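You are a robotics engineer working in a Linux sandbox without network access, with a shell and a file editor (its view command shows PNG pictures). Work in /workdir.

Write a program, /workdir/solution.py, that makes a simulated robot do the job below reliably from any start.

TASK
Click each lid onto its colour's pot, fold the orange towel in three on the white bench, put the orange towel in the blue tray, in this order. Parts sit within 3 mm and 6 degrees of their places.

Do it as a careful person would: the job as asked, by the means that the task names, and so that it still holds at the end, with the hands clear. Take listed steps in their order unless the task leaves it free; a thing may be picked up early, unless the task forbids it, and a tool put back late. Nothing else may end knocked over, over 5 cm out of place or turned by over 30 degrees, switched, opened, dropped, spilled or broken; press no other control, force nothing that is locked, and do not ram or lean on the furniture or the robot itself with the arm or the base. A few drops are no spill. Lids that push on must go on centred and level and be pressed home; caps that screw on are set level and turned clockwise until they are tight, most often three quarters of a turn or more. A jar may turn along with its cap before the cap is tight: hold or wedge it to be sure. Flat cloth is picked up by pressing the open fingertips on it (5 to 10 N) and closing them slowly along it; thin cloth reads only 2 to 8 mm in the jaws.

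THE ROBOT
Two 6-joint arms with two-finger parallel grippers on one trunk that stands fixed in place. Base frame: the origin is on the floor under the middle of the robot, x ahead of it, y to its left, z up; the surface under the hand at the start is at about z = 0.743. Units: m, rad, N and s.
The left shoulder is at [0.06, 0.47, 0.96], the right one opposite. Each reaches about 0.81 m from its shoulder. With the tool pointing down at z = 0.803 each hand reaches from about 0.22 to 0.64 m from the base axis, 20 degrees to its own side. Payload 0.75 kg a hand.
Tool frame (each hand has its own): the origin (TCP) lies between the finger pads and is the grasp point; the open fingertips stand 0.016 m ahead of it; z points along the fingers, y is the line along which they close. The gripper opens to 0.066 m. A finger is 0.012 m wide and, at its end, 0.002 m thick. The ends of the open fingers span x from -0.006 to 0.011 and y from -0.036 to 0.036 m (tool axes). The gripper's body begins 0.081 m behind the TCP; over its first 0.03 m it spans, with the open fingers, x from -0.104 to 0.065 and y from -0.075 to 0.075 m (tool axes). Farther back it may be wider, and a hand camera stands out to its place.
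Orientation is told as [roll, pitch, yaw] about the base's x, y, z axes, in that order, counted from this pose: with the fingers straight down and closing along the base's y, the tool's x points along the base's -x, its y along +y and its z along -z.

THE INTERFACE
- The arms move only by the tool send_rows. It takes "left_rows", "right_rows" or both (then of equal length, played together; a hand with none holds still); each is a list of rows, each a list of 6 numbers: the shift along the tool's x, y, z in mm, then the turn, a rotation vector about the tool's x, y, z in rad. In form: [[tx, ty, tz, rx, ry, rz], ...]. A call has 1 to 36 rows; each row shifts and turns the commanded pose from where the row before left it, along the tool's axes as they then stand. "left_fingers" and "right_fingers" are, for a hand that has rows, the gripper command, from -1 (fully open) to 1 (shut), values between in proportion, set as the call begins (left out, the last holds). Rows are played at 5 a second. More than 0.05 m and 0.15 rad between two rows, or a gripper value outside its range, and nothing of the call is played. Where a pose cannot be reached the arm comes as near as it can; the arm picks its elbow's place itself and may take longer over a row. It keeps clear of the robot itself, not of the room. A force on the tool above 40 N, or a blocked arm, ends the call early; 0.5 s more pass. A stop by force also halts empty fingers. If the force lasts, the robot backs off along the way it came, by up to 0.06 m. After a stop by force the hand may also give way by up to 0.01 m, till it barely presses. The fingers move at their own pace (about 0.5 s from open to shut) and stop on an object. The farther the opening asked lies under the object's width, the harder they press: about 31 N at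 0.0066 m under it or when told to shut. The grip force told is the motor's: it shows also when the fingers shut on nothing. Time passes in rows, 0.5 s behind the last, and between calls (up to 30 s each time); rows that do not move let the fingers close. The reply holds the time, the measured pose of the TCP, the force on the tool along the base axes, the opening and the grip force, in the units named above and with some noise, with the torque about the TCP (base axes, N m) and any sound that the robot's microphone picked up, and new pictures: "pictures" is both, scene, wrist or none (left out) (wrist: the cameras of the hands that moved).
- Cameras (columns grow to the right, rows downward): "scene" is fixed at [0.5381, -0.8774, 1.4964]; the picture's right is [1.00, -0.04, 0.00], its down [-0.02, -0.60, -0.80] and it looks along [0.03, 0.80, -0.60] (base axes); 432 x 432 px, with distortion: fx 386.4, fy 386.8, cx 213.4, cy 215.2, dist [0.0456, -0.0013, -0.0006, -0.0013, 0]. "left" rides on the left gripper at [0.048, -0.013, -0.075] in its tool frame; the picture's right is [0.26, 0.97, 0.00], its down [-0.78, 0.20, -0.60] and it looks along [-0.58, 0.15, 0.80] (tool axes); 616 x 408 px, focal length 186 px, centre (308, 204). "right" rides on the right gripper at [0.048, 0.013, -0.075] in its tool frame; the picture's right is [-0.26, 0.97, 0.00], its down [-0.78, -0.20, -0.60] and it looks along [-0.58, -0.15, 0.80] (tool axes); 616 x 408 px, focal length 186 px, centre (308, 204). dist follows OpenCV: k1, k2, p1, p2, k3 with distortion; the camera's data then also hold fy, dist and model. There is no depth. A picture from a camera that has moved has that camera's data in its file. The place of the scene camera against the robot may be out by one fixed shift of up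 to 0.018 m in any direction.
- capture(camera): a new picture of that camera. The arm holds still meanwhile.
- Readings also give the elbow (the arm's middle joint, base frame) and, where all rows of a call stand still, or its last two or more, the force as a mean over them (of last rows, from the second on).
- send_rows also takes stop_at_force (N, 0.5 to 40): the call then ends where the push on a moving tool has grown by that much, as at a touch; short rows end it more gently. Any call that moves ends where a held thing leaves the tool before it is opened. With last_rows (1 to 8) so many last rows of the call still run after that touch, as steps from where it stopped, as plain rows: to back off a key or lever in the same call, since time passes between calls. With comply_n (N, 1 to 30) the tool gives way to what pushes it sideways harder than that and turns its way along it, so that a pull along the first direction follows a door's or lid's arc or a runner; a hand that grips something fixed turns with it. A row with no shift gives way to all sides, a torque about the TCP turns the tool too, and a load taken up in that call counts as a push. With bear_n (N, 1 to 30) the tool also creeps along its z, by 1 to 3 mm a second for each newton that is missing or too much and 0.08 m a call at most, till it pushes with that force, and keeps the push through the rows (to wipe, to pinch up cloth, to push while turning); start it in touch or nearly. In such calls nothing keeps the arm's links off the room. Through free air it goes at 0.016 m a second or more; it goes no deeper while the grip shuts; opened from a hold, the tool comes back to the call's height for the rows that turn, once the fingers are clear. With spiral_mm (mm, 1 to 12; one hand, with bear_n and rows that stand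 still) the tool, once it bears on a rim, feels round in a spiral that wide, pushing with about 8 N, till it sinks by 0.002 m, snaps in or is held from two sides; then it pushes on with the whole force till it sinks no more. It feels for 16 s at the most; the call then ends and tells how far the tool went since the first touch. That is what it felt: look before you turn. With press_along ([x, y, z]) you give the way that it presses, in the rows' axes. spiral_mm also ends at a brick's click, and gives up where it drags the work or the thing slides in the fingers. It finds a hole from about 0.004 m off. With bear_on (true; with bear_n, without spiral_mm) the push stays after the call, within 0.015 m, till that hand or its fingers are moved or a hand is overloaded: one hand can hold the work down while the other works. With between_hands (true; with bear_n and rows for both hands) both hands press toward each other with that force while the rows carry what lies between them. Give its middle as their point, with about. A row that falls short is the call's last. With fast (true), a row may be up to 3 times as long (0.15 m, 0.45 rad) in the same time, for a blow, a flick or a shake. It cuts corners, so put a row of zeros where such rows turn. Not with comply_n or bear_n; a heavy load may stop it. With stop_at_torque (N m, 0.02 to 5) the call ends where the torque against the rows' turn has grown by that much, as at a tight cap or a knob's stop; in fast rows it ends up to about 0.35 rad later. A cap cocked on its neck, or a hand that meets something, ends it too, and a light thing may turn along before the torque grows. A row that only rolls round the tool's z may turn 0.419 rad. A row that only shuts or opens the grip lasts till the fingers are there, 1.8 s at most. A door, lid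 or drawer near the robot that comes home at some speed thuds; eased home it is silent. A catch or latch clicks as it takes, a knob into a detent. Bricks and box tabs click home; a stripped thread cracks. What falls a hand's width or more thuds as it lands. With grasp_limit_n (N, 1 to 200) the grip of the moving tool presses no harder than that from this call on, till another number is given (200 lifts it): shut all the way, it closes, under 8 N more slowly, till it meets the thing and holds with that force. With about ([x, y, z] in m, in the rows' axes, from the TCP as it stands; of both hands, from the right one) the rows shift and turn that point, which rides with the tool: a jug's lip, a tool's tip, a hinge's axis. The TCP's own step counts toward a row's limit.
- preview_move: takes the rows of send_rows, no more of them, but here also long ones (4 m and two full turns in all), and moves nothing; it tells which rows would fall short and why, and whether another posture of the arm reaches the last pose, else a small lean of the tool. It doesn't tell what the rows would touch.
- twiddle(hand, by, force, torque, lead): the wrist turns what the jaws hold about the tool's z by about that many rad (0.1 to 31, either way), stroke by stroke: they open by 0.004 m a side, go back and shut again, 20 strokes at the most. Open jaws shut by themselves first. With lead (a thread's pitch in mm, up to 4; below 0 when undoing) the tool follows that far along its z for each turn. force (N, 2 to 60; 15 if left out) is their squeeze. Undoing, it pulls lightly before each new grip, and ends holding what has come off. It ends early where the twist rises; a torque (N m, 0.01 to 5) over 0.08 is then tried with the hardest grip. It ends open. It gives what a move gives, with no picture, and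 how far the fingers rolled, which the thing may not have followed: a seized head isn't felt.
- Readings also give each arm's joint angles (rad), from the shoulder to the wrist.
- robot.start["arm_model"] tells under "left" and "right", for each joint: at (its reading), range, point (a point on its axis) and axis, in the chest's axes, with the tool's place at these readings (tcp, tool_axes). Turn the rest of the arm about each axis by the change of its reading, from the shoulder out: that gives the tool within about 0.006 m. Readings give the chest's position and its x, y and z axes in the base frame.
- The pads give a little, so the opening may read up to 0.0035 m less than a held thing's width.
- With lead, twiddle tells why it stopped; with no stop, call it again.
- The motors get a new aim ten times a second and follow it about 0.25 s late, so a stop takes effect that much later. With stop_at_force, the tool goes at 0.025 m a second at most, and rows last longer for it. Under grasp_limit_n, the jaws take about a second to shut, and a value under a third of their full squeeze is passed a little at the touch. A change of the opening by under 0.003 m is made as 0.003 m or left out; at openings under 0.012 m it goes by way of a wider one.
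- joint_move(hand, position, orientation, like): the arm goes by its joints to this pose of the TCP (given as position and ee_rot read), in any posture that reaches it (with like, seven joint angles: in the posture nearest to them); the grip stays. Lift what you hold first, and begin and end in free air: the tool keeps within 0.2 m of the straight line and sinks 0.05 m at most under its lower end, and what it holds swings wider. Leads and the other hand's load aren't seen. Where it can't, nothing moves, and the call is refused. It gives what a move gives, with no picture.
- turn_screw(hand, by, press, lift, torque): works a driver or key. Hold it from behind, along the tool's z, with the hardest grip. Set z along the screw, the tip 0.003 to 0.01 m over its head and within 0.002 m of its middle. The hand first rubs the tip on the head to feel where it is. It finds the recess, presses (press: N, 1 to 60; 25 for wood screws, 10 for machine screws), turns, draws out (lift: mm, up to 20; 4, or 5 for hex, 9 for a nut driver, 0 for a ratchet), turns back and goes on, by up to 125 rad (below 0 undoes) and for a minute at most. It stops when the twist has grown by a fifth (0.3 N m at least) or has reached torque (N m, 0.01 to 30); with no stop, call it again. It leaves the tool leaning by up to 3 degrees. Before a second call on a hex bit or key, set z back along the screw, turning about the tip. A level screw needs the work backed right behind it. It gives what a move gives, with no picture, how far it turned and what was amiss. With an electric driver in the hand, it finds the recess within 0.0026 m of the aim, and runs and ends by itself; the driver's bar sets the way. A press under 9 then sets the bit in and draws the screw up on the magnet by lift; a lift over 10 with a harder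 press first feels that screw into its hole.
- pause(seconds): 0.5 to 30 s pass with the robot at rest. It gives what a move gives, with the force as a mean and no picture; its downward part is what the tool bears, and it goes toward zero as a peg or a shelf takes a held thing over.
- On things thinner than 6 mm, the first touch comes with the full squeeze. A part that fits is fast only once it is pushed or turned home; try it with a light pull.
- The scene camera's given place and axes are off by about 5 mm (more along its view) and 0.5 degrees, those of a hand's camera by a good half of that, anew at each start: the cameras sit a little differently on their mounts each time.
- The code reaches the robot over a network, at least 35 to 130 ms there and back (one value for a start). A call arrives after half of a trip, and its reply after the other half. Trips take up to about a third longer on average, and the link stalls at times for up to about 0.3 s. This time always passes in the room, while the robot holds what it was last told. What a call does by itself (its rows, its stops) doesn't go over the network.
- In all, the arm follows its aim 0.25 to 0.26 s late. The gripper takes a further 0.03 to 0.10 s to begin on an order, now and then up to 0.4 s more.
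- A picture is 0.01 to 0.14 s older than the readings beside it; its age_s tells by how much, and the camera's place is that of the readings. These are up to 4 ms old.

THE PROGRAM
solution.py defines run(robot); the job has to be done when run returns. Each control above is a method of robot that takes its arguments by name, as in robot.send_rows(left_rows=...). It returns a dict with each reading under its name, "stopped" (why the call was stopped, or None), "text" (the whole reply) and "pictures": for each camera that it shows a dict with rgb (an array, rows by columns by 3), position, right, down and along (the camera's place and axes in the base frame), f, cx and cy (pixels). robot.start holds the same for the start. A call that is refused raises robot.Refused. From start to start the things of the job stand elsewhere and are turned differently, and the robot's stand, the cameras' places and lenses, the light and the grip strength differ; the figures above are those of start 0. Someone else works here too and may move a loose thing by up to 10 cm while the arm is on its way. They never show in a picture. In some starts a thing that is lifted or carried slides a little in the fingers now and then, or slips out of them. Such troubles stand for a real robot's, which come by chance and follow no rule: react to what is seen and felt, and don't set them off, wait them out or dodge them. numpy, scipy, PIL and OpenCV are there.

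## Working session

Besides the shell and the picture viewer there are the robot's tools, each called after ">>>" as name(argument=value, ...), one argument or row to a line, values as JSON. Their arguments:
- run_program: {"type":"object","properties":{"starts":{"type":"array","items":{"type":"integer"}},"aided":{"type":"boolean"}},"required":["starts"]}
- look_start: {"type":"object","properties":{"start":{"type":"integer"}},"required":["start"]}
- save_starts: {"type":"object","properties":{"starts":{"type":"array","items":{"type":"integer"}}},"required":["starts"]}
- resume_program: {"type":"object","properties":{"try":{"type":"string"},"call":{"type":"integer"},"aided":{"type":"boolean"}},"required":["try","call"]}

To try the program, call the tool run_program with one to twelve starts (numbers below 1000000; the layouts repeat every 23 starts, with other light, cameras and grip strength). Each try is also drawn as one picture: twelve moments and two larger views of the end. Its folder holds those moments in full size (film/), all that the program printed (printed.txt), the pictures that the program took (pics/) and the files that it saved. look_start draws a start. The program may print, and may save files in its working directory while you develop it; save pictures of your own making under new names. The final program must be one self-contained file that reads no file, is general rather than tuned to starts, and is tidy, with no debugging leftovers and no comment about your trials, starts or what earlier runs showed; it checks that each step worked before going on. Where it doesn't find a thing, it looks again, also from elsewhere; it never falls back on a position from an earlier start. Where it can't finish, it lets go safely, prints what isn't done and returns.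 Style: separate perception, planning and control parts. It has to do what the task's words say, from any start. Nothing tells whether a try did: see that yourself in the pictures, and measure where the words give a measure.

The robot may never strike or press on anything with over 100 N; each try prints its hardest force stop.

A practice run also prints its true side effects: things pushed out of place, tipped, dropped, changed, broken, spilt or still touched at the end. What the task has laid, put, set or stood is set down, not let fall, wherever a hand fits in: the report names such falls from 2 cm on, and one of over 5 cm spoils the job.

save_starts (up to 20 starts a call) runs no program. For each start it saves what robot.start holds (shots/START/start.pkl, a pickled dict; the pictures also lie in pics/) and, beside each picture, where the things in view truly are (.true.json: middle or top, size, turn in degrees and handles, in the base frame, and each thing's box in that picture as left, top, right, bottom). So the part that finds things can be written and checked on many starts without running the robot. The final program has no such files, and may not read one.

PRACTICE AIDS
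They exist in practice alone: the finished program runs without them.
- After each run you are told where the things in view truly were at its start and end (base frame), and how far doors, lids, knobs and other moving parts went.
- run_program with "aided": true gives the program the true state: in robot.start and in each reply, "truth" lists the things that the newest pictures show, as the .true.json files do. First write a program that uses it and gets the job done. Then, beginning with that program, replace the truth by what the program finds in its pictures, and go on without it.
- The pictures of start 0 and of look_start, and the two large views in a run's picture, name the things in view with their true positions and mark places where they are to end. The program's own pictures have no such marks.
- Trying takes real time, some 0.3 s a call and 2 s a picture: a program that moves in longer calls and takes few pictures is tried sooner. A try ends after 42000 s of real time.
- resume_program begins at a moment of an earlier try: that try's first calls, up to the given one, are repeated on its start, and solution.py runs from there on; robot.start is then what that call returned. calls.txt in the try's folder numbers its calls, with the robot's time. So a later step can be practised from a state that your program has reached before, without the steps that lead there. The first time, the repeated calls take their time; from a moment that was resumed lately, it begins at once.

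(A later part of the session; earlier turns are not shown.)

```bash
cd /workdir; cat src/70_lids.py src/75_hands.py src/90_run.py
```

```text
# ======================================================================================
# Control: the lids
# ======================================================================================

class LidJob:
    """Clicks each lid onto the pot of its colour.

    A lid fits more closely than the arm can aim. So it is hooked on: tipped with its near side low, slid
    forward till that side meets the pot, which centres it, and then levelled and pushed down.
    """

    GRIP_HEIGHT, SQUEEZE, TIPPED, EASY_REACH = 0.0045, 0.036, 0.2, 0.675
    HOOK = ((-0.007, 0.011, TIPPED), (-0.007, -0.0015, TIPPED), (0.0015, -0.003, 0.15), (0.0015, -0.005, 0.0),
            (0.0, -0.009, 0.0))

    def __init__(self, lookout):
        self.lookout, self.rig, self.survey, self.arm = lookout, lookout.rig, lookout.survey, lookout.rig.left
        self.pots, self.places = {}, {}
        self.on, self.clicked = set(), set()
        self.tilt, self.drawn = 0.0, np.zeros(3)

    def run(self):
        self.find_block()
        for _ in range(4):
            for name in self.waiting():
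                if np.linalg.norm(self.reach_to(name)) > self.EASY_REACH and name not in self.on:
                    self.draw_block_near(name)
                self.cap(name)
            self.find_block()
            if not self.waiting():
                break
        self.push_block_back()
        if self.waiting():
            raise Unfinished("these lids are not clicked on: " + ", ".join(self.waiting()))

    def reach_to(self, name):
        return at_height(self.rim(name) - self.arm.kinematics.shoulder, 0)

    def waiting(self):
        """The colours that are still to be done, the nearest pot first."""
        return sorted(set(LID_COLOURS) - self.clicked, key=lambda name: np.linalg.norm(self.reach_to(name)))

    def draw_block_near(self, name):
        """Takes an open pot and slides the block by it till the farthest pot is within easy reach."""
        arm, reach = self.arm, self.reach_to(self.waiting()[-1])
        shift = unit(reach) * (self.EASY_REACH - 0.02) - reach
        tool = self.hover(name, plan_tilt(self.survey, arm.kinematics, [self.rim(name), self.rim(name) + shift]),
                          opening=FULL_OPENING)
        block = self.track_block(self.lookout.look(arm))
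        if not block:
            return self.find_block()
        tool = tool.shifted(self.rim(name, block) - tool.place([0.006, 0, 0.001]))
        self.rig.settle(arm, tool.raised(0.02), 0.002)
        self.rig.go(arm, tool, free=False)
        self.rig.grip([arm], 0.0)
        self.rig.go(arm, tool.shifted(shift), speed=0.06, free=False)
        self.release()
        self.find_block()
        self.drawn = self.drawn + at_height(self.survey.pose("block").position - block.position, 0)

    def push_block_back(self):
        """Pushes the block back to where it stood, with the half-open fingers against its middle pot."""
        arm = self.arm
        for _ in range(3):
            if np.linalg.norm(self.drawn) < 0.025:
                return
            block, way = self.survey.pose("block"), -unit(self.drawn)
            middle = block.position + UP * 0.035
            first, last = plan_push(self.survey, arm.kinematics, [middle - 0.03 * way, middle - 0.025 * way - self.drawn])
            self.rig.travel({arm: first.raised(0.05)}, opening=0.028)
            self.rig.settle(arm, first.raised(0.025), 0.002)
            self.rig.go(arm, first, last, speed=0.05, free=False)
            self.rig.go(arm, arm.pose.shifted(-0.004 * way), arm.pose.shifted(0.04 * UP - 0.015 * way))
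            self.find_block()
            self.drawn = self.drawn + at_height(self.survey.pose("block").position - block.position, 0)

    def release(self):
        self.rig.go(self.arm, self.arm.pose, free=False)
        self.rig.grip([self.arm], FULL_OPENING)
        self.rig.go(self.arm, self.arm.goal.raised(0.04))

    def cap(self, name):
        self.rig.clicks = 0
        try:
            if self.lift_off(name) or self.pick(name):
                self.put_on(name)
        finally:
            if self.arm.holds_lid:
                self.put_back(name)
        for _ in range(2):
            if name in self.on and not self.rig.clicks:
                self.press(name)
        if name in self.on and self.rig.clicks:
            self.clicked.add(name)

    def rim(self, name, block=None):
        return (block or self.survey.pose("block")).place(at_height(POT_SPOTS[self.pots[name]], POT_HEIGHT))

    def spot(self, picture, name, block):
        return spot_lid(picture, name, self.survey.pose("bench"), self.survey.pose("tray"), block)

    def note_lids(self, picture):
        """Remembers where the picture shows loose lids."""
        block = self.survey.pose("block") if "block" in self.survey else spot_block(picture, self.survey.bench_z)
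        places = {name: self.spot(picture, name, block) for name in set(LID_COLOURS) - self.on}
        self.places.update({name: place for name, place in places.items() if place is not None})

    def find_block(self):
        for picture in self.lookout.pictures(self.arm):
            self.note_lids(picture)
            guess = spot_block(picture, self.survey.bench_z)
            if guess and self.identify_block(self.lookout.look_around(self.arm, guess.position, 0.11)):
                return
        raise Unfinished("the pots were not found")

    def identify_block(self, picture):
        guess = spot_block(picture, self.survey.bench_z)
        pots = guess and assign_pots(picture, guess)
        fit = pots and fit_block(picture, guess, 0.012, {pots[name]: name for name in self.on})
        if fit:
            self.pots = pots
            self.rig.sight("block", picture, fit)
            self.on -= {name for name in self.on if shows_rim(picture, fit, pots[name])}
            self.clicked &= self.on
        return bool(fit)

    def track_block(self, picture):
        """The block in a close picture, if it still stands about where it stood."""
        lids = {self.pots[name]: name for name in self.on}
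        fits = [fit_block(picture, self.survey.pose("block").shifted(shift), 0.006, lids, LEVEL)
                for shift in [np.zeros(3), *circle(0.006, 6)[0]]]
        return self.rig.sight("block", picture, cheapest((-fit.support.sum(), fit) for fit in fits if fit)[1])

    def find_lid(self, name):
        if name not in self.places:
            for picture in self.lookout.pictures(self.arm):
                self.note_lids(picture)
                if name in self.places:
                    break
        return self.places.pop(name, None)

    def pick(self, name):
        arm = self.arm
        for attempt in (0, 0, 0, 1, 2, 3):
            place = self.find_lid(name)
            if place is None:
                return False
            self.tilt = plan_tilt(self.survey, arm.kinematics, [place, self.rim(name)], self.TIPPED)
            tool = easiest_yaw(self.survey, arm.kinematics, place, abs(self.tilt - 0.2 * attempt))[1]
            self.rig.travel({arm: tool.shifted(0.04 * UP - 0.025 * tool.axes[:, 2])}, opening=FULL_OPENING)
            picture = self.lookout.look(arm)
            seen = self.spot(picture, name, self.survey.pose("block"))
            lid = seen is not None and fit_lid(picture, name, Pose(seen, np.eye(3)), 0.01)
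            if seen is not None:
                self.places[name] = seen
            if lid and distance(seen, place) < 0.035 and self.grasp(name, lid, picture, LEVEL):
                return True
        return False

    def lift_off(self, name):
        """Takes up again a lid that lies on its pot without having clicked."""
        if name not in self.on:
            return False
        self.tilt = plan_tilt(self.survey, self.arm.kinematics, [self.rim(name)], self.TIPPED)
        self.hover(name, self.tilt, opening=FULL_OPENING)
        picture = self.lookout.look(self.arm)
        guess = Pose(self.rim(name, self.track_block(picture)) - UP * 0.006, np.eye(3))
        lid = fit_lid(picture, name, guess, 0.012, PERCHED)
        self.on.discard(name)
        return bool(lid) and distance(lid.position, guess.position) < 0.02 and self.grasp(name, lid, picture, PERCHED)

    def grasp(self, name, lid, picture, spread):
        """Takes a lid, unless a last look from just above it shows that it has moved."""
        arm = self.arm
        tool = easiest_yaw(self.survey, arm.kinematics, lid.position + UP * self.GRIP_HEIGHT, self.tilt,
                           hindrance=lambda option: 0.6 * clutter_under_fingers(picture, option))[1]
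        self.rig.travel({arm: tool.raised(0.045)}, 0.05)
        self.rig.settle(arm, tool.raised(0.014), 0.002)
        again = fit_lid(self.rig.hand_picture(arm), name, lid, 0.008, spread)
        if again and distance(again.position, lid.position) < 0.007:
            arm.load = tool.relative(Pose(lid.position, level_axes(tool)))
            if self.rig.go(arm, tool, free=False) and self.rig.grip([arm], self.SQUEEZE) and arm.holds_lid:
                return True
        self.rig.go(arm, tool.raised(0.003), opening=FULL_OPENING, rest=3, free=False)
        self.rig.go(arm, tool.raised(0.05), opening=FULL_OPENING)
        return False

    def hover(self, name, tilt, **options):
        """Goes to where the camera sees a pot's mouth clear of the fingers; gives the pose for working on it."""
        tool = easiest_yaw(self.survey, self.arm.kinematics, self.rim(name), tilt, self.TIPPED)[1]
        axes = tool.axes @ turn_y(-self.TIPPED)
        self.rig.travel({self.arm: Pose(tool.position + axes @ [-0.042, 0, -0.05], axes)}, 0.075, **options)
        return tool

    def put_back(self, name):
        tip = self.places[name] + UP * (self.GRIP_HEIGHT + 0.002)
        tool = easiest_yaw(self.survey, self.arm.kinematics, tip, self.tilt)[1]
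        self.rig.travel({self.arm: tool}, 0.085, free=False)
        self.rig.grip([self.arm], FULL_OPENING)

    def put_on(self, name):
        arm = self.arm
        for _ in range(4):
            self.hover(name, self.tilt)
            if not arm.holds_lid:
                return False
            picture = self.rig.hand_picture(arm)
            lid = fit_lid(picture, name, arm.pose.carry(arm.load), 0.007, IN_HAND)
            if not lid or lid.axes[2, 2] < np.cos(2.2 * self.TIPPED):
                return False
            grasp = lid.relative(arm.pose)
            block = self.track_block(picture.hiding(lid_mask(picture, lid, 0.002)))
            if not block:
                self.find_block()
            elif self.hook(name, Pose(self.rim(name, block), level_axes(arm.pose)), grasp):
                return True
        return False

    def hook(self, name, rim, grasp):
        """Sets the held lid over the rim and lets go of it; False, still holding it, if it doesn't go on."""
        arm = self.arm
        path = [rim.carry(Pose(np.array([ahead, 0, up]), turn_y(-tipped))).carry(grasp) for ahead, up, tipped in self.HOOK]
        self.rig.settle(arm, path[0])
        self.rig.go(arm, path[1].raised(-0.001), free=False)
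        lag = 0.002 + np.clip(arm.pose.position[2] - path[1].position[2], 0, 0.004)
        self.rig.go(arm, *[pose.raised(-lag) for pose in path[1:]], speed=0.04, free=False)
        if not self.rig.clicks:
            self.rig.go(arm, arm.pose.raised(path[-1].position[2] - arm.pose.position[2] - 0.01), free=False)
        if not (self.rig.clicks or arm.holds_lid and arm.pose.position[2] < path[-1].position[2] + 0.0055):
            return False
        self.on.add(name)
        self.release()
        return True

    def press(self, name):
        """Presses on the lid's middle with the shut fingertips, ever harder, till it clicks."""
        arm = self.arm
        tool = self.hover(name, plan_tilt(self.survey, arm.kinematics, [self.rim(name)]), opening=0.02)
        block = self.track_block(self.lookout.look(arm))
        if not block:
            return self.find_block()
        top = self.rim(name, block) + UP * (SEATED_LID_TOP - POT_HEIGHT)
        tool = tool.shifted(top - tool.place(FINGERTIP))
        self.rig.settle(arm, tool.raised(0.012), 0.002)
        self.rig.go(arm, tool, free=False)
        for force in (14, 22, 28, 33, 37, 40):
            if self.rig.clicks or np.linalg.norm(arm.force) > 35:
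                break
            arm.push = -UP * force
            self.rig.go(arm, tool.raised(arm.pose.position[2] - tool.position[2] - 0.0005), free=False, rest=1)
        arm.push = np.zeros(3)
        self.rig.go(arm, tool.raised(0.04))


# ======================================================================================
# Control: the towel
# ======================================================================================

class ClothHands:
    """Pinches cloth off the bench, carries it and lets go of it, with one hand or with both."""

    PRESS, SPEED = 8.0, 0.14

    def __init__(self, rig):
        self.rig, self.misses = rig, 0

    def perform(self, move):
        """False if the pinch missed."""
        if self.pinch(move):
            self.carry(move)
        return not self.misses

    def pinch(self, move, thickness=0.0):
        """True if each hand has taken hold of cloth of at least this thickness."""
        rig, tools = self.rig, {arm: poses[0] for arm, poses in move.paths.items()}
        rig.park(*rig.arms)
        self.misses += 1
        if not rig.travel({arm: tool.raised(0.025) for arm, tool in tools.items()}, opening=move.width):
            return False
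        tools = {arm: self.line_up(arm, tool, move.pulls[arm]) for arm, tool in tools.items()}
        if self.touch_down(tools):
            rig.grip(tools, 0.0)
        for arm in tools:
            arm.push = np.zeros(3)
        rig.move({arm: [tool.raised(0.025)] for arm, tool in tools.items()})
        if all(arm.holds_cloth and arm.opening > thickness for arm in tools):
            self.misses = 0
        else:
            self.let_go({arm: [tool.raised(0.025), tool.raised(0.08)] for arm, tool in tools.items()})
        return not self.misses

    def line_up(self, arm, tool, pull):
        """The pose for a pinch at a hem, corrected by a look from just above it; it bites deeper after a miss."""
        if pull.inset is None:
            return tool
        inward = direction(pull.line)
        hem = at_height(pull.point - pull.inset * inward, self.rig.survey.bench_z + 0.003)
        deeper = hem_offset(self.rig.hand_picture(arm), hem, inward) + 0.002 * min(self.misses - 1, 2)
        return tool.shifted(deeper * at_height(inward, 0))

    def touch_down(self, tools):
        """Lets the hands sink under a light push till they rest on something; it is firmer after a miss."""
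        for arm in tools:
            arm.push = -UP * (self.PRESS + 3 * min(self.misses - 1, 2))
        heights = {arm: 0.017 for arm in tools}
        for _ in range(6):
            if not self.rig.move({arm: [tool.raised(heights[arm] - 0.0006)] for arm, tool in tools.items()}, free=False):
                return False
            before, heights = heights, {arm: max(arm.pose.position[2] - tool.position[2], -0.01) for arm, tool in tools.items()}
            if all(before[arm] - heights[arm] < 0.0015 and before[arm] < 0.017 for arm in tools):
                break
        return True

    def advance(self, move, count):
        """Carries the cloth through the first stops of its way; gives the rest of the move."""
        self.rig.move({arm: poses[1:count + 1] for arm, poses in move.paths.items()}, speed=self.SPEED, free=False)
        return ClothMove(move.pulls, {arm: poses[count - 1:] for arm, poses in move.paths.items()})

    def carry(self, move):
        """Sets the cloth down at the end of its way, also if one of two hands loses it."""
        ways = {arm: poses[1:-2] for arm, poses in move.paths.items()}
        for first in (0, -2):
            if not any(arm.holds_cloth for arm in ways):
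                break
            if self.rig.move({arm: poses[first:] for arm, poses in ways.items()}, speed=self.SPEED, free=False):
                return self.let_go({arm: poses[-2:] for arm, poses in move.paths.items()})
        self.let_go({arm: [arm.pose, arm.pose.raised(0.03)] for arm in ways})

    def let_go(self, ways):
        self.rig.move({arm: poses[:1] for arm, poses in ways.items()}, speed=0.07, opening=FULL_OPENING, free=False)
        self.rig.move({arm: poses[1:] for arm, poses in ways.items()}, speed=0.08)


class TrayMover:
    """Slides the tray aside where it takes up the part of the bench that both arms reach, and back again."""

    def __init__(self, lookout):
        self.lookout, self.rig, self.survey = lookout, lookout.rig, lookout.survey
        self.moved = np.zeros(3)

    @property
    def displaced(self):
        return abs(self.moved @ self.survey.pose("tray").axes[:, 1]) > 0.015

    def slide(self, aside):
        """Pushes the tray sideways by so much, with the open fingers against the middle of a long wall."""
        tray = self.lookout.check_tray()
        way = np.sign(aside) * tray.axes[:, 1]
        wall = tray.position - TRAY_HALF[1] * way + UP * TRAY_HEIGHT / 2
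        arm = self.rig.nearer(wall)
        first, last = plan_push(self.survey, arm.kinematics, [wall - 0.025 * way, wall + (abs(aside) - 0.002) * way])
        self.rig.park(*self.rig.arms)
        self.rig.travel({arm: first.raised(0.05)}, opening=FULL_OPENING)
        self.rig.go(arm, first, last, speed=0.05, free=False)
        self.rig.go(arm, arm.pose.shifted(-0.012 * way), arm.pose.shifted(0.05 * UP - 0.02 * way))
        self.moved = self.moved + self.lookout.check_tray().position - tray.position

    def slide_back(self):
        for _ in range(3):
            if self.displaced:
                self.slide(-self.moved @ self.survey.pose("tray").axes[:, 1])


class TowelJob:
    """Shakes the towel out, folds it like a letter and lays it in the tray; it looks after every move."""

    MOVES, FEASIBLE, SLACK = 120, 2.5, 0.02

    def __init__(self, lookout):
        self.lookout, self.rig, self.survey = lookout, lookout.rig, lookout.survey
        self.hands, self.arms = ClothHands(self.rig), (self.rig.right, self.rig.left)
        self.shoulders = np.array([arm.kinematics.shoulder[:2] for arm in self.arms])
        self.folds, self.redone = 0, collections.Counter()
        self.released, self.span_to_beat, self.shifts = None, 0.0, 0

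    def run(self):
        tray = TrayMover(self.lookout)
        aside = plan_tray_shift(self.survey, self.shoulders)
        if aside:
            tray.slide(aside)
        try:
            self.fold_and_stow()
        finally:
            tray.slide_back()
        if aside:
            self.fold_and_stow()

    def fold_and_stow(self):
        for _ in range(self.MOVES):
            towel = self.lookout.find_towel(0.003 + 0.004 * self.folds)
            sheet = self.check_folds(towel)
            if not sheet:
                self.spread(towel)
            elif self.folds == 1:
                self.fold(towel, sheet)
            elif towel.lies_in(self.survey.pose("tray")):
                return
            else:
                self.stow(sheet)
        raise Unfinished("the towel could not be laid in the tray" if self.folds == 2 else "the towel could not be folded")

    def check_folds(self, towel):
        """The towel's rectangle if the folds made so far are neat; otherwise the folding begins anew."""
        if self.folds:
            stage = (self.folds, towel.touches(self.survey.pose("tray")))
            slack = self.SLACK + 0.002 * min(self.redone[stage], 4)
            sheet = towel.folded_sheet(self.folds, self.survey.pose("bench").axes[:2, 0], slack)
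            if sheet:
                return sheet
            self.redone[stage] += 1
            self.folds, self.span_to_beat = 0, 0.0
        return None

    def plan(self, pulls):
        """One pull goes to either arm; of two, the one that ends farther right goes to the right arm."""
        if len(pulls) == 1:
            return cheapest(plan_pulls(self.survey, {arm: pulls[0]}) for arm in self.arms)
        return plan_pulls(self.survey, dict(zip(self.arms, sorted(pulls, key=lambda pull: pull.way[-1][1]))))

    def spread(self, towel):
        """One move toward a flat towel. Drawn out by one corner it shows the opposite one, drawn out by those two
        it shows its hems, and drawn out by a hem it lies flat."""
        hems = [hold for hold in towel.hems(0.5 if self.released is None else 0.68) if hold.span > self.span_to_beat]
        tips = towel.tips(towel.centre if self.released is None else self.released)[self.hands.misses // 4:]
        for holds in (hems, towel.diagonals(), tips) if self.hands.misses < 3 else (tips,):
            hold, move, folds = self.plan_lay(holds)
            if move:
                if self.hands.perform(move):
                    self.folds, self.shifts = folds, 0
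                    self.released = np.mean([arm.tip[:2] for arm in move.paths], axis=0)
                    self.span_to_beat = min(hold.span + 0.015, TOWEL_WIDTH - 2 * CORNER_INSET - 0.025) if holds is hems else 0.0
                return
            if holds and self.shifts < 2:
                return self.shift(towel, holds[0].points)
        self.shift(towel, towel.centre[None])

    def plan_lay(self, holds):
        """The first hold that can be laid out, the move and the number of folds that it makes."""
        bench = self.survey.pose("bench")
        choices = [(hold, (0,), sag, 1) for hold in holds if hold.clean and hold.inward[0] @ bench.axes[:2, 0] > 0 for sag in SAGS[:2]]
        for hold in holds:
            choices += [(hold, (1, 3), SAGS[0], 0)] * (len(hold.points) == 1)
            choices += [(hold, (0,), sag, 0) for sag in SAGS if sag[0] < 0.7 * hold.drop]
        for hold, quarters, sag, folds in choices:
            if quarters == (0,):
                site = plan_site(self.survey, self.shoulders, TOWEL_LENGTH * 2 / 3, max(hold.span + 2 * CORNER_INSET, TOWEL_WIDTH))
                run_up = BENCH_HALF[0] + bench.local(at_height(site.centre, 0))[0] - site.length / 2 + OVERHANG
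            else:
                site, run_up = plan_site(self.survey, self.shoulders, 0.15, hold.drop + 0.02), 0.04
            cost, move = cheapest(self.plan(laying_pulls(hold, site.turned(quarter), run_up, sense, sag, folds))
                                  for quarter in quarters for sense in (1, -1)[:len(hold.points)])
            if cost < self.FEASIBLE:
                return hold, move, folds
        return None, None, 0

    def shift(self, towel, wanted):
        """Slides the towel, or lifts it out of the tray, so that the wanted points of it come within easy reach."""
        shift = plan_shift(self.survey, self.shoulders, towel, wanted)
        height = 0.3 if towel.touches(self.survey.pose("tray")) else 0.02
        best = towel.centre + 0.04 * unit(shift)
        points = [towel.inmost(best + offset[:2]) for offset in [np.zeros(2), *circle(0.08, 6)[0]]]
        plans = [self.plan([shifting_pull(point, point + shift + 0.015 * unit(shift), height)]) for point in points]
        self.hands.perform(cheapest((cost + 5 * distance(point, best), move) for point, (cost, move) in zip(points, plans))[1])
        self.shifts += 1

    def fold(self, towel, sheet):
        cost, move = self.plan(folding_pulls(towel, sheet))
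        if cost > self.FEASIBLE or self.hands.misses > 2:
            self.folds = 0
        elif self.hands.perform(move):
            self.folds = 2

    def stow(self, sheet):
        """Lays the folded towel in the tray, with one more look at the tray when the towel hangs above it."""
        tray = self.lookout.check_tray()
        move = cheapest(self.plan([stowing_pull(sheet, end, tray)]) for end in (-1, 1))[1]
        if self.hands.pinch(move, SEVERAL_LAYERS - 0.0004 * self.hands.misses):
            move = self.hands.advance(move, STOPS_TO_TRAY)
            self.lookout.sight_tray(self.lookout.look())
            moved = span(tray, self.survey.pose("tray")) > 0.015
            self.hands.carry(move.following(tray, self.survey.pose("tray")) if moved else move)


# ======================================================================================
# The job
# ======================================================================================

def run(robot):
    rig = Rig(robot)
    lookout = Lookout(rig)
    steps = [("click each lid onto its pot", LidJob), ("fold the towel in three and put it in the tray", TowelJob)]
    try:
        lookout.begin()
        while steps:
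            steps[0][1](lookout).run()
            steps.pop(0)
    except (Unfinished, robot.Refused) as trouble:
        print(f"Not done: {'; '.join(name for name, _ in steps)} ({trouble}).")
    if rig.has_moved:
        rig.park(*rig.arms)
```

```bash
cd /workdir; cp -r src src_v2; awk 'length>120{print FILENAME": "FNR": "length}' src/*.py | wc -l; awk 'length>120{print FILENAME":"FNR": "$0}' src/*.py; cat dev/ed.py
```

```text
31
src/40_things.py:76:     for region in itertools.chain(*[regions(mask, 2 * TRAY_HALF.prod() / view.cell ** 2) for mask in (blue, with_towel)]):
src/40_things.py:87:     return fit_outline(picture, lambda viewpoint: [prism_contour(base, TRAY_HEIGHT, viewpoint, detect, TRAY_FOOT_INSET)],
src/40_things.py:169:         if len(places) > 2.4 * full or np.ptp(places, axis=0).max() > 0.095 or hides(picture, block, centre + UP * 0.01):
src/43_towel.py:79:             bands = [window * (np.abs(aside - middle) < half) for middle, half in ((0, 0.007), (0.014, 0.004), (-0.014, 0.004))]
src/43_towel.py:101:             merit = length * (trust - 0.5) + 0.5 * chord - 4 * max(length - 1.04, 0) + 0.15 * np.minimum(self.bend[ends], 1.5).sum()
src/43_towel.py:114:         span, drop = min(len(stretch) * self.STEP, TOWEL_WIDTH) - 2 * CORNER_INSET, TOWEL_LENGTH - PINCH_INSET - PINCH_WIDTH / 2
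src/43_towel.py:134:         return [self.corner_hold([corner], 0.0, TOWEL_DIAGONAL - 2 * CORNER_INSET) for corner in self.corners[order[:3]]]
src/43_towel.py:145:         sides = [np.median((points @ normal)[np.argsort(across(tangent) @ normal)[:len(points) // 9]]) for normal in normals]
src/43_towel.py:197:         places = sheet.point(ahead + np.arange(-0.028, 0.028, step)[:, None], np.linspace(-0.45, 0.45, 45) * sheet.width)
src/43_towel.py:213:     patches = [patch for patch in regions(orange, 0.005 / view.cell ** 2) if np.median(view.colour[patch].max(-1)) > 0.5]
src/43_towel.py:232:     cloth, seen = view.at(morph(is_orange(view), cv2.MORPH_OPEN, 2) & view.seen, lines) > 0.5, view.at(view.seen, lines) > 0.99
src/55_planning.py:74:         return max(strain(survey, kinematics, tool, 0.03) for tool in tools) + 0.3 * abs(off) + hindrance(tools[0]), tools[0]
src/55_planning.py:89:     options = [[tool_pose(tip, heading(tips[1] - tips[0]), tilt) for tip in tips] for tilt in np.radians(np.arange(20, 41, 4))]
src/57_cloth_planning.py:49:     return [stop(place, height, turned), stop(place + sweep, height, turned), stop(place + sweep, height + 0.08, turned)]
src/57_cloth_planning.py:56:         options.append((strain(survey, kinematics, tool) + 200 * max(0.004 - finger_clearance(survey, tool, opening), 0), tool))
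src/57_cloth_planning.py:67:         cost, tool = least_leaning(survey, kinematics, (tool_pose(start, yaw, tilt) for tilt in tilts[tilts < 0.75]), pull.width)
src/57_cloth_planning.py:70:         cost += (3.0 if pull.neat else 0.6) * wrap(yaw - pull.line - np.pi / 2, np.pi) ** 2 + 0.6 * (1 + tool.axes[2, 2])
src/57_cloth_planning.py:101:     return np.r_[np.c_[np.linspace(elbow, wrist, 8), np.full(8, 0.04)], np.c_[tool.place(HAND_BALLS[:, :3]), HAND_BALLS[:, 3]]]
src/57_cloth_planning.py:194:         way = [stop(point + share * (end - point), rise * radius) for share, rise in ((0.1, 0.45), (0.5, 0.88), (0.85, 0.55))]
src/57_cloth_planning.py:218:     way += [stop((point + rim) / 2, aloft, turned / 2)] + [stop(rim + ahead * forward, up, turned) for ahead, up in profile]
src/57_cloth_planning.py:219:     way += release_way(rim + (hanging + 0.054) * forward, TRAY_FLOOR + RELEASE_HEIGHT + 0.002, STOW_SWEEP * forward, turned)
src/60_control.py:177:                 hand=arm.name, position=tool.position.tolist(), like=np.insert(arm.kinematics.inverse(*tool), 2, 0).tolist(),
src/70_lids.py:69:             first, last = plan_push(self.survey, arm.kinematics, [middle - 0.03 * way, middle - 0.025 * way - self.drawn])
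src/70_lids.py:222:         path = [rim.carry(Pose(np.array([ahead, 0, up]), turn_y(-tipped))).carry(grasp) for ahead, up, tipped in self.HOOK]
src/75_hands.py:53:             if not self.rig.move({arm: [tool.raised(heights[arm] - 0.0006)] for arm, tool in tools.items()}, free=False):
src/75_hands.py:55:             before, heights = heights, {arm: max(arm.pose.position[2] - tool.position[2], -0.01) for arm, tool in tools.items()}
src/75_hands.py:146:         raise Unfinished("the towel could not be laid in the tray" if self.folds == 2 else "the towel could not be folded")
src/75_hands.py:177:                     self.span_to_beat = min(hold.span + 0.015, TOWEL_WIDTH - 2 * CORNER_INSET - 0.025) if holds is hems else 0.0
src/75_hands.py:186:         choices = [(hold, (0,), sag, 1) for hold in holds if hold.clean and hold.inward[0] @ bench.axes[:2, 0] > 0 for sag in SAGS[:2]]
src/75_hands.py:192:                 site = plan_site(self.survey, self.shoulders, TOWEL_LENGTH * 2 / 3, max(hold.span + 2 * CORNER_INSET, TOWEL_WIDTH))
src/75_hands.py:209:         self.hands.perform(cheapest((cost + 5 * distance(point, best), move) for point, (cost, move) in zip(points, plans))[1])
def sub(f,a,b,n=1):
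    f='/workdir/src/'+f if not f.startswith('/') else f
    import glob; f=glob.glob(f+'*')[0]
    s=open(f).read(); assert s.count(a)>=1 and (n==0 or s.count(a)==n),(f,a[:60],s.count(a)); open(f,'w').write(s.replace(a,b))
def cut(f,a,b,new):
    "replace from marker a up to (not including) marker b"
    import glob; f=glob.glob('/workdir/src/'+f+'*')[0]
    s=open(f).read(); i=s.index(a); j=s.index(b,i+1) if b else len(s); open(f,'w').write(s[:i]+new+s[j:])
```

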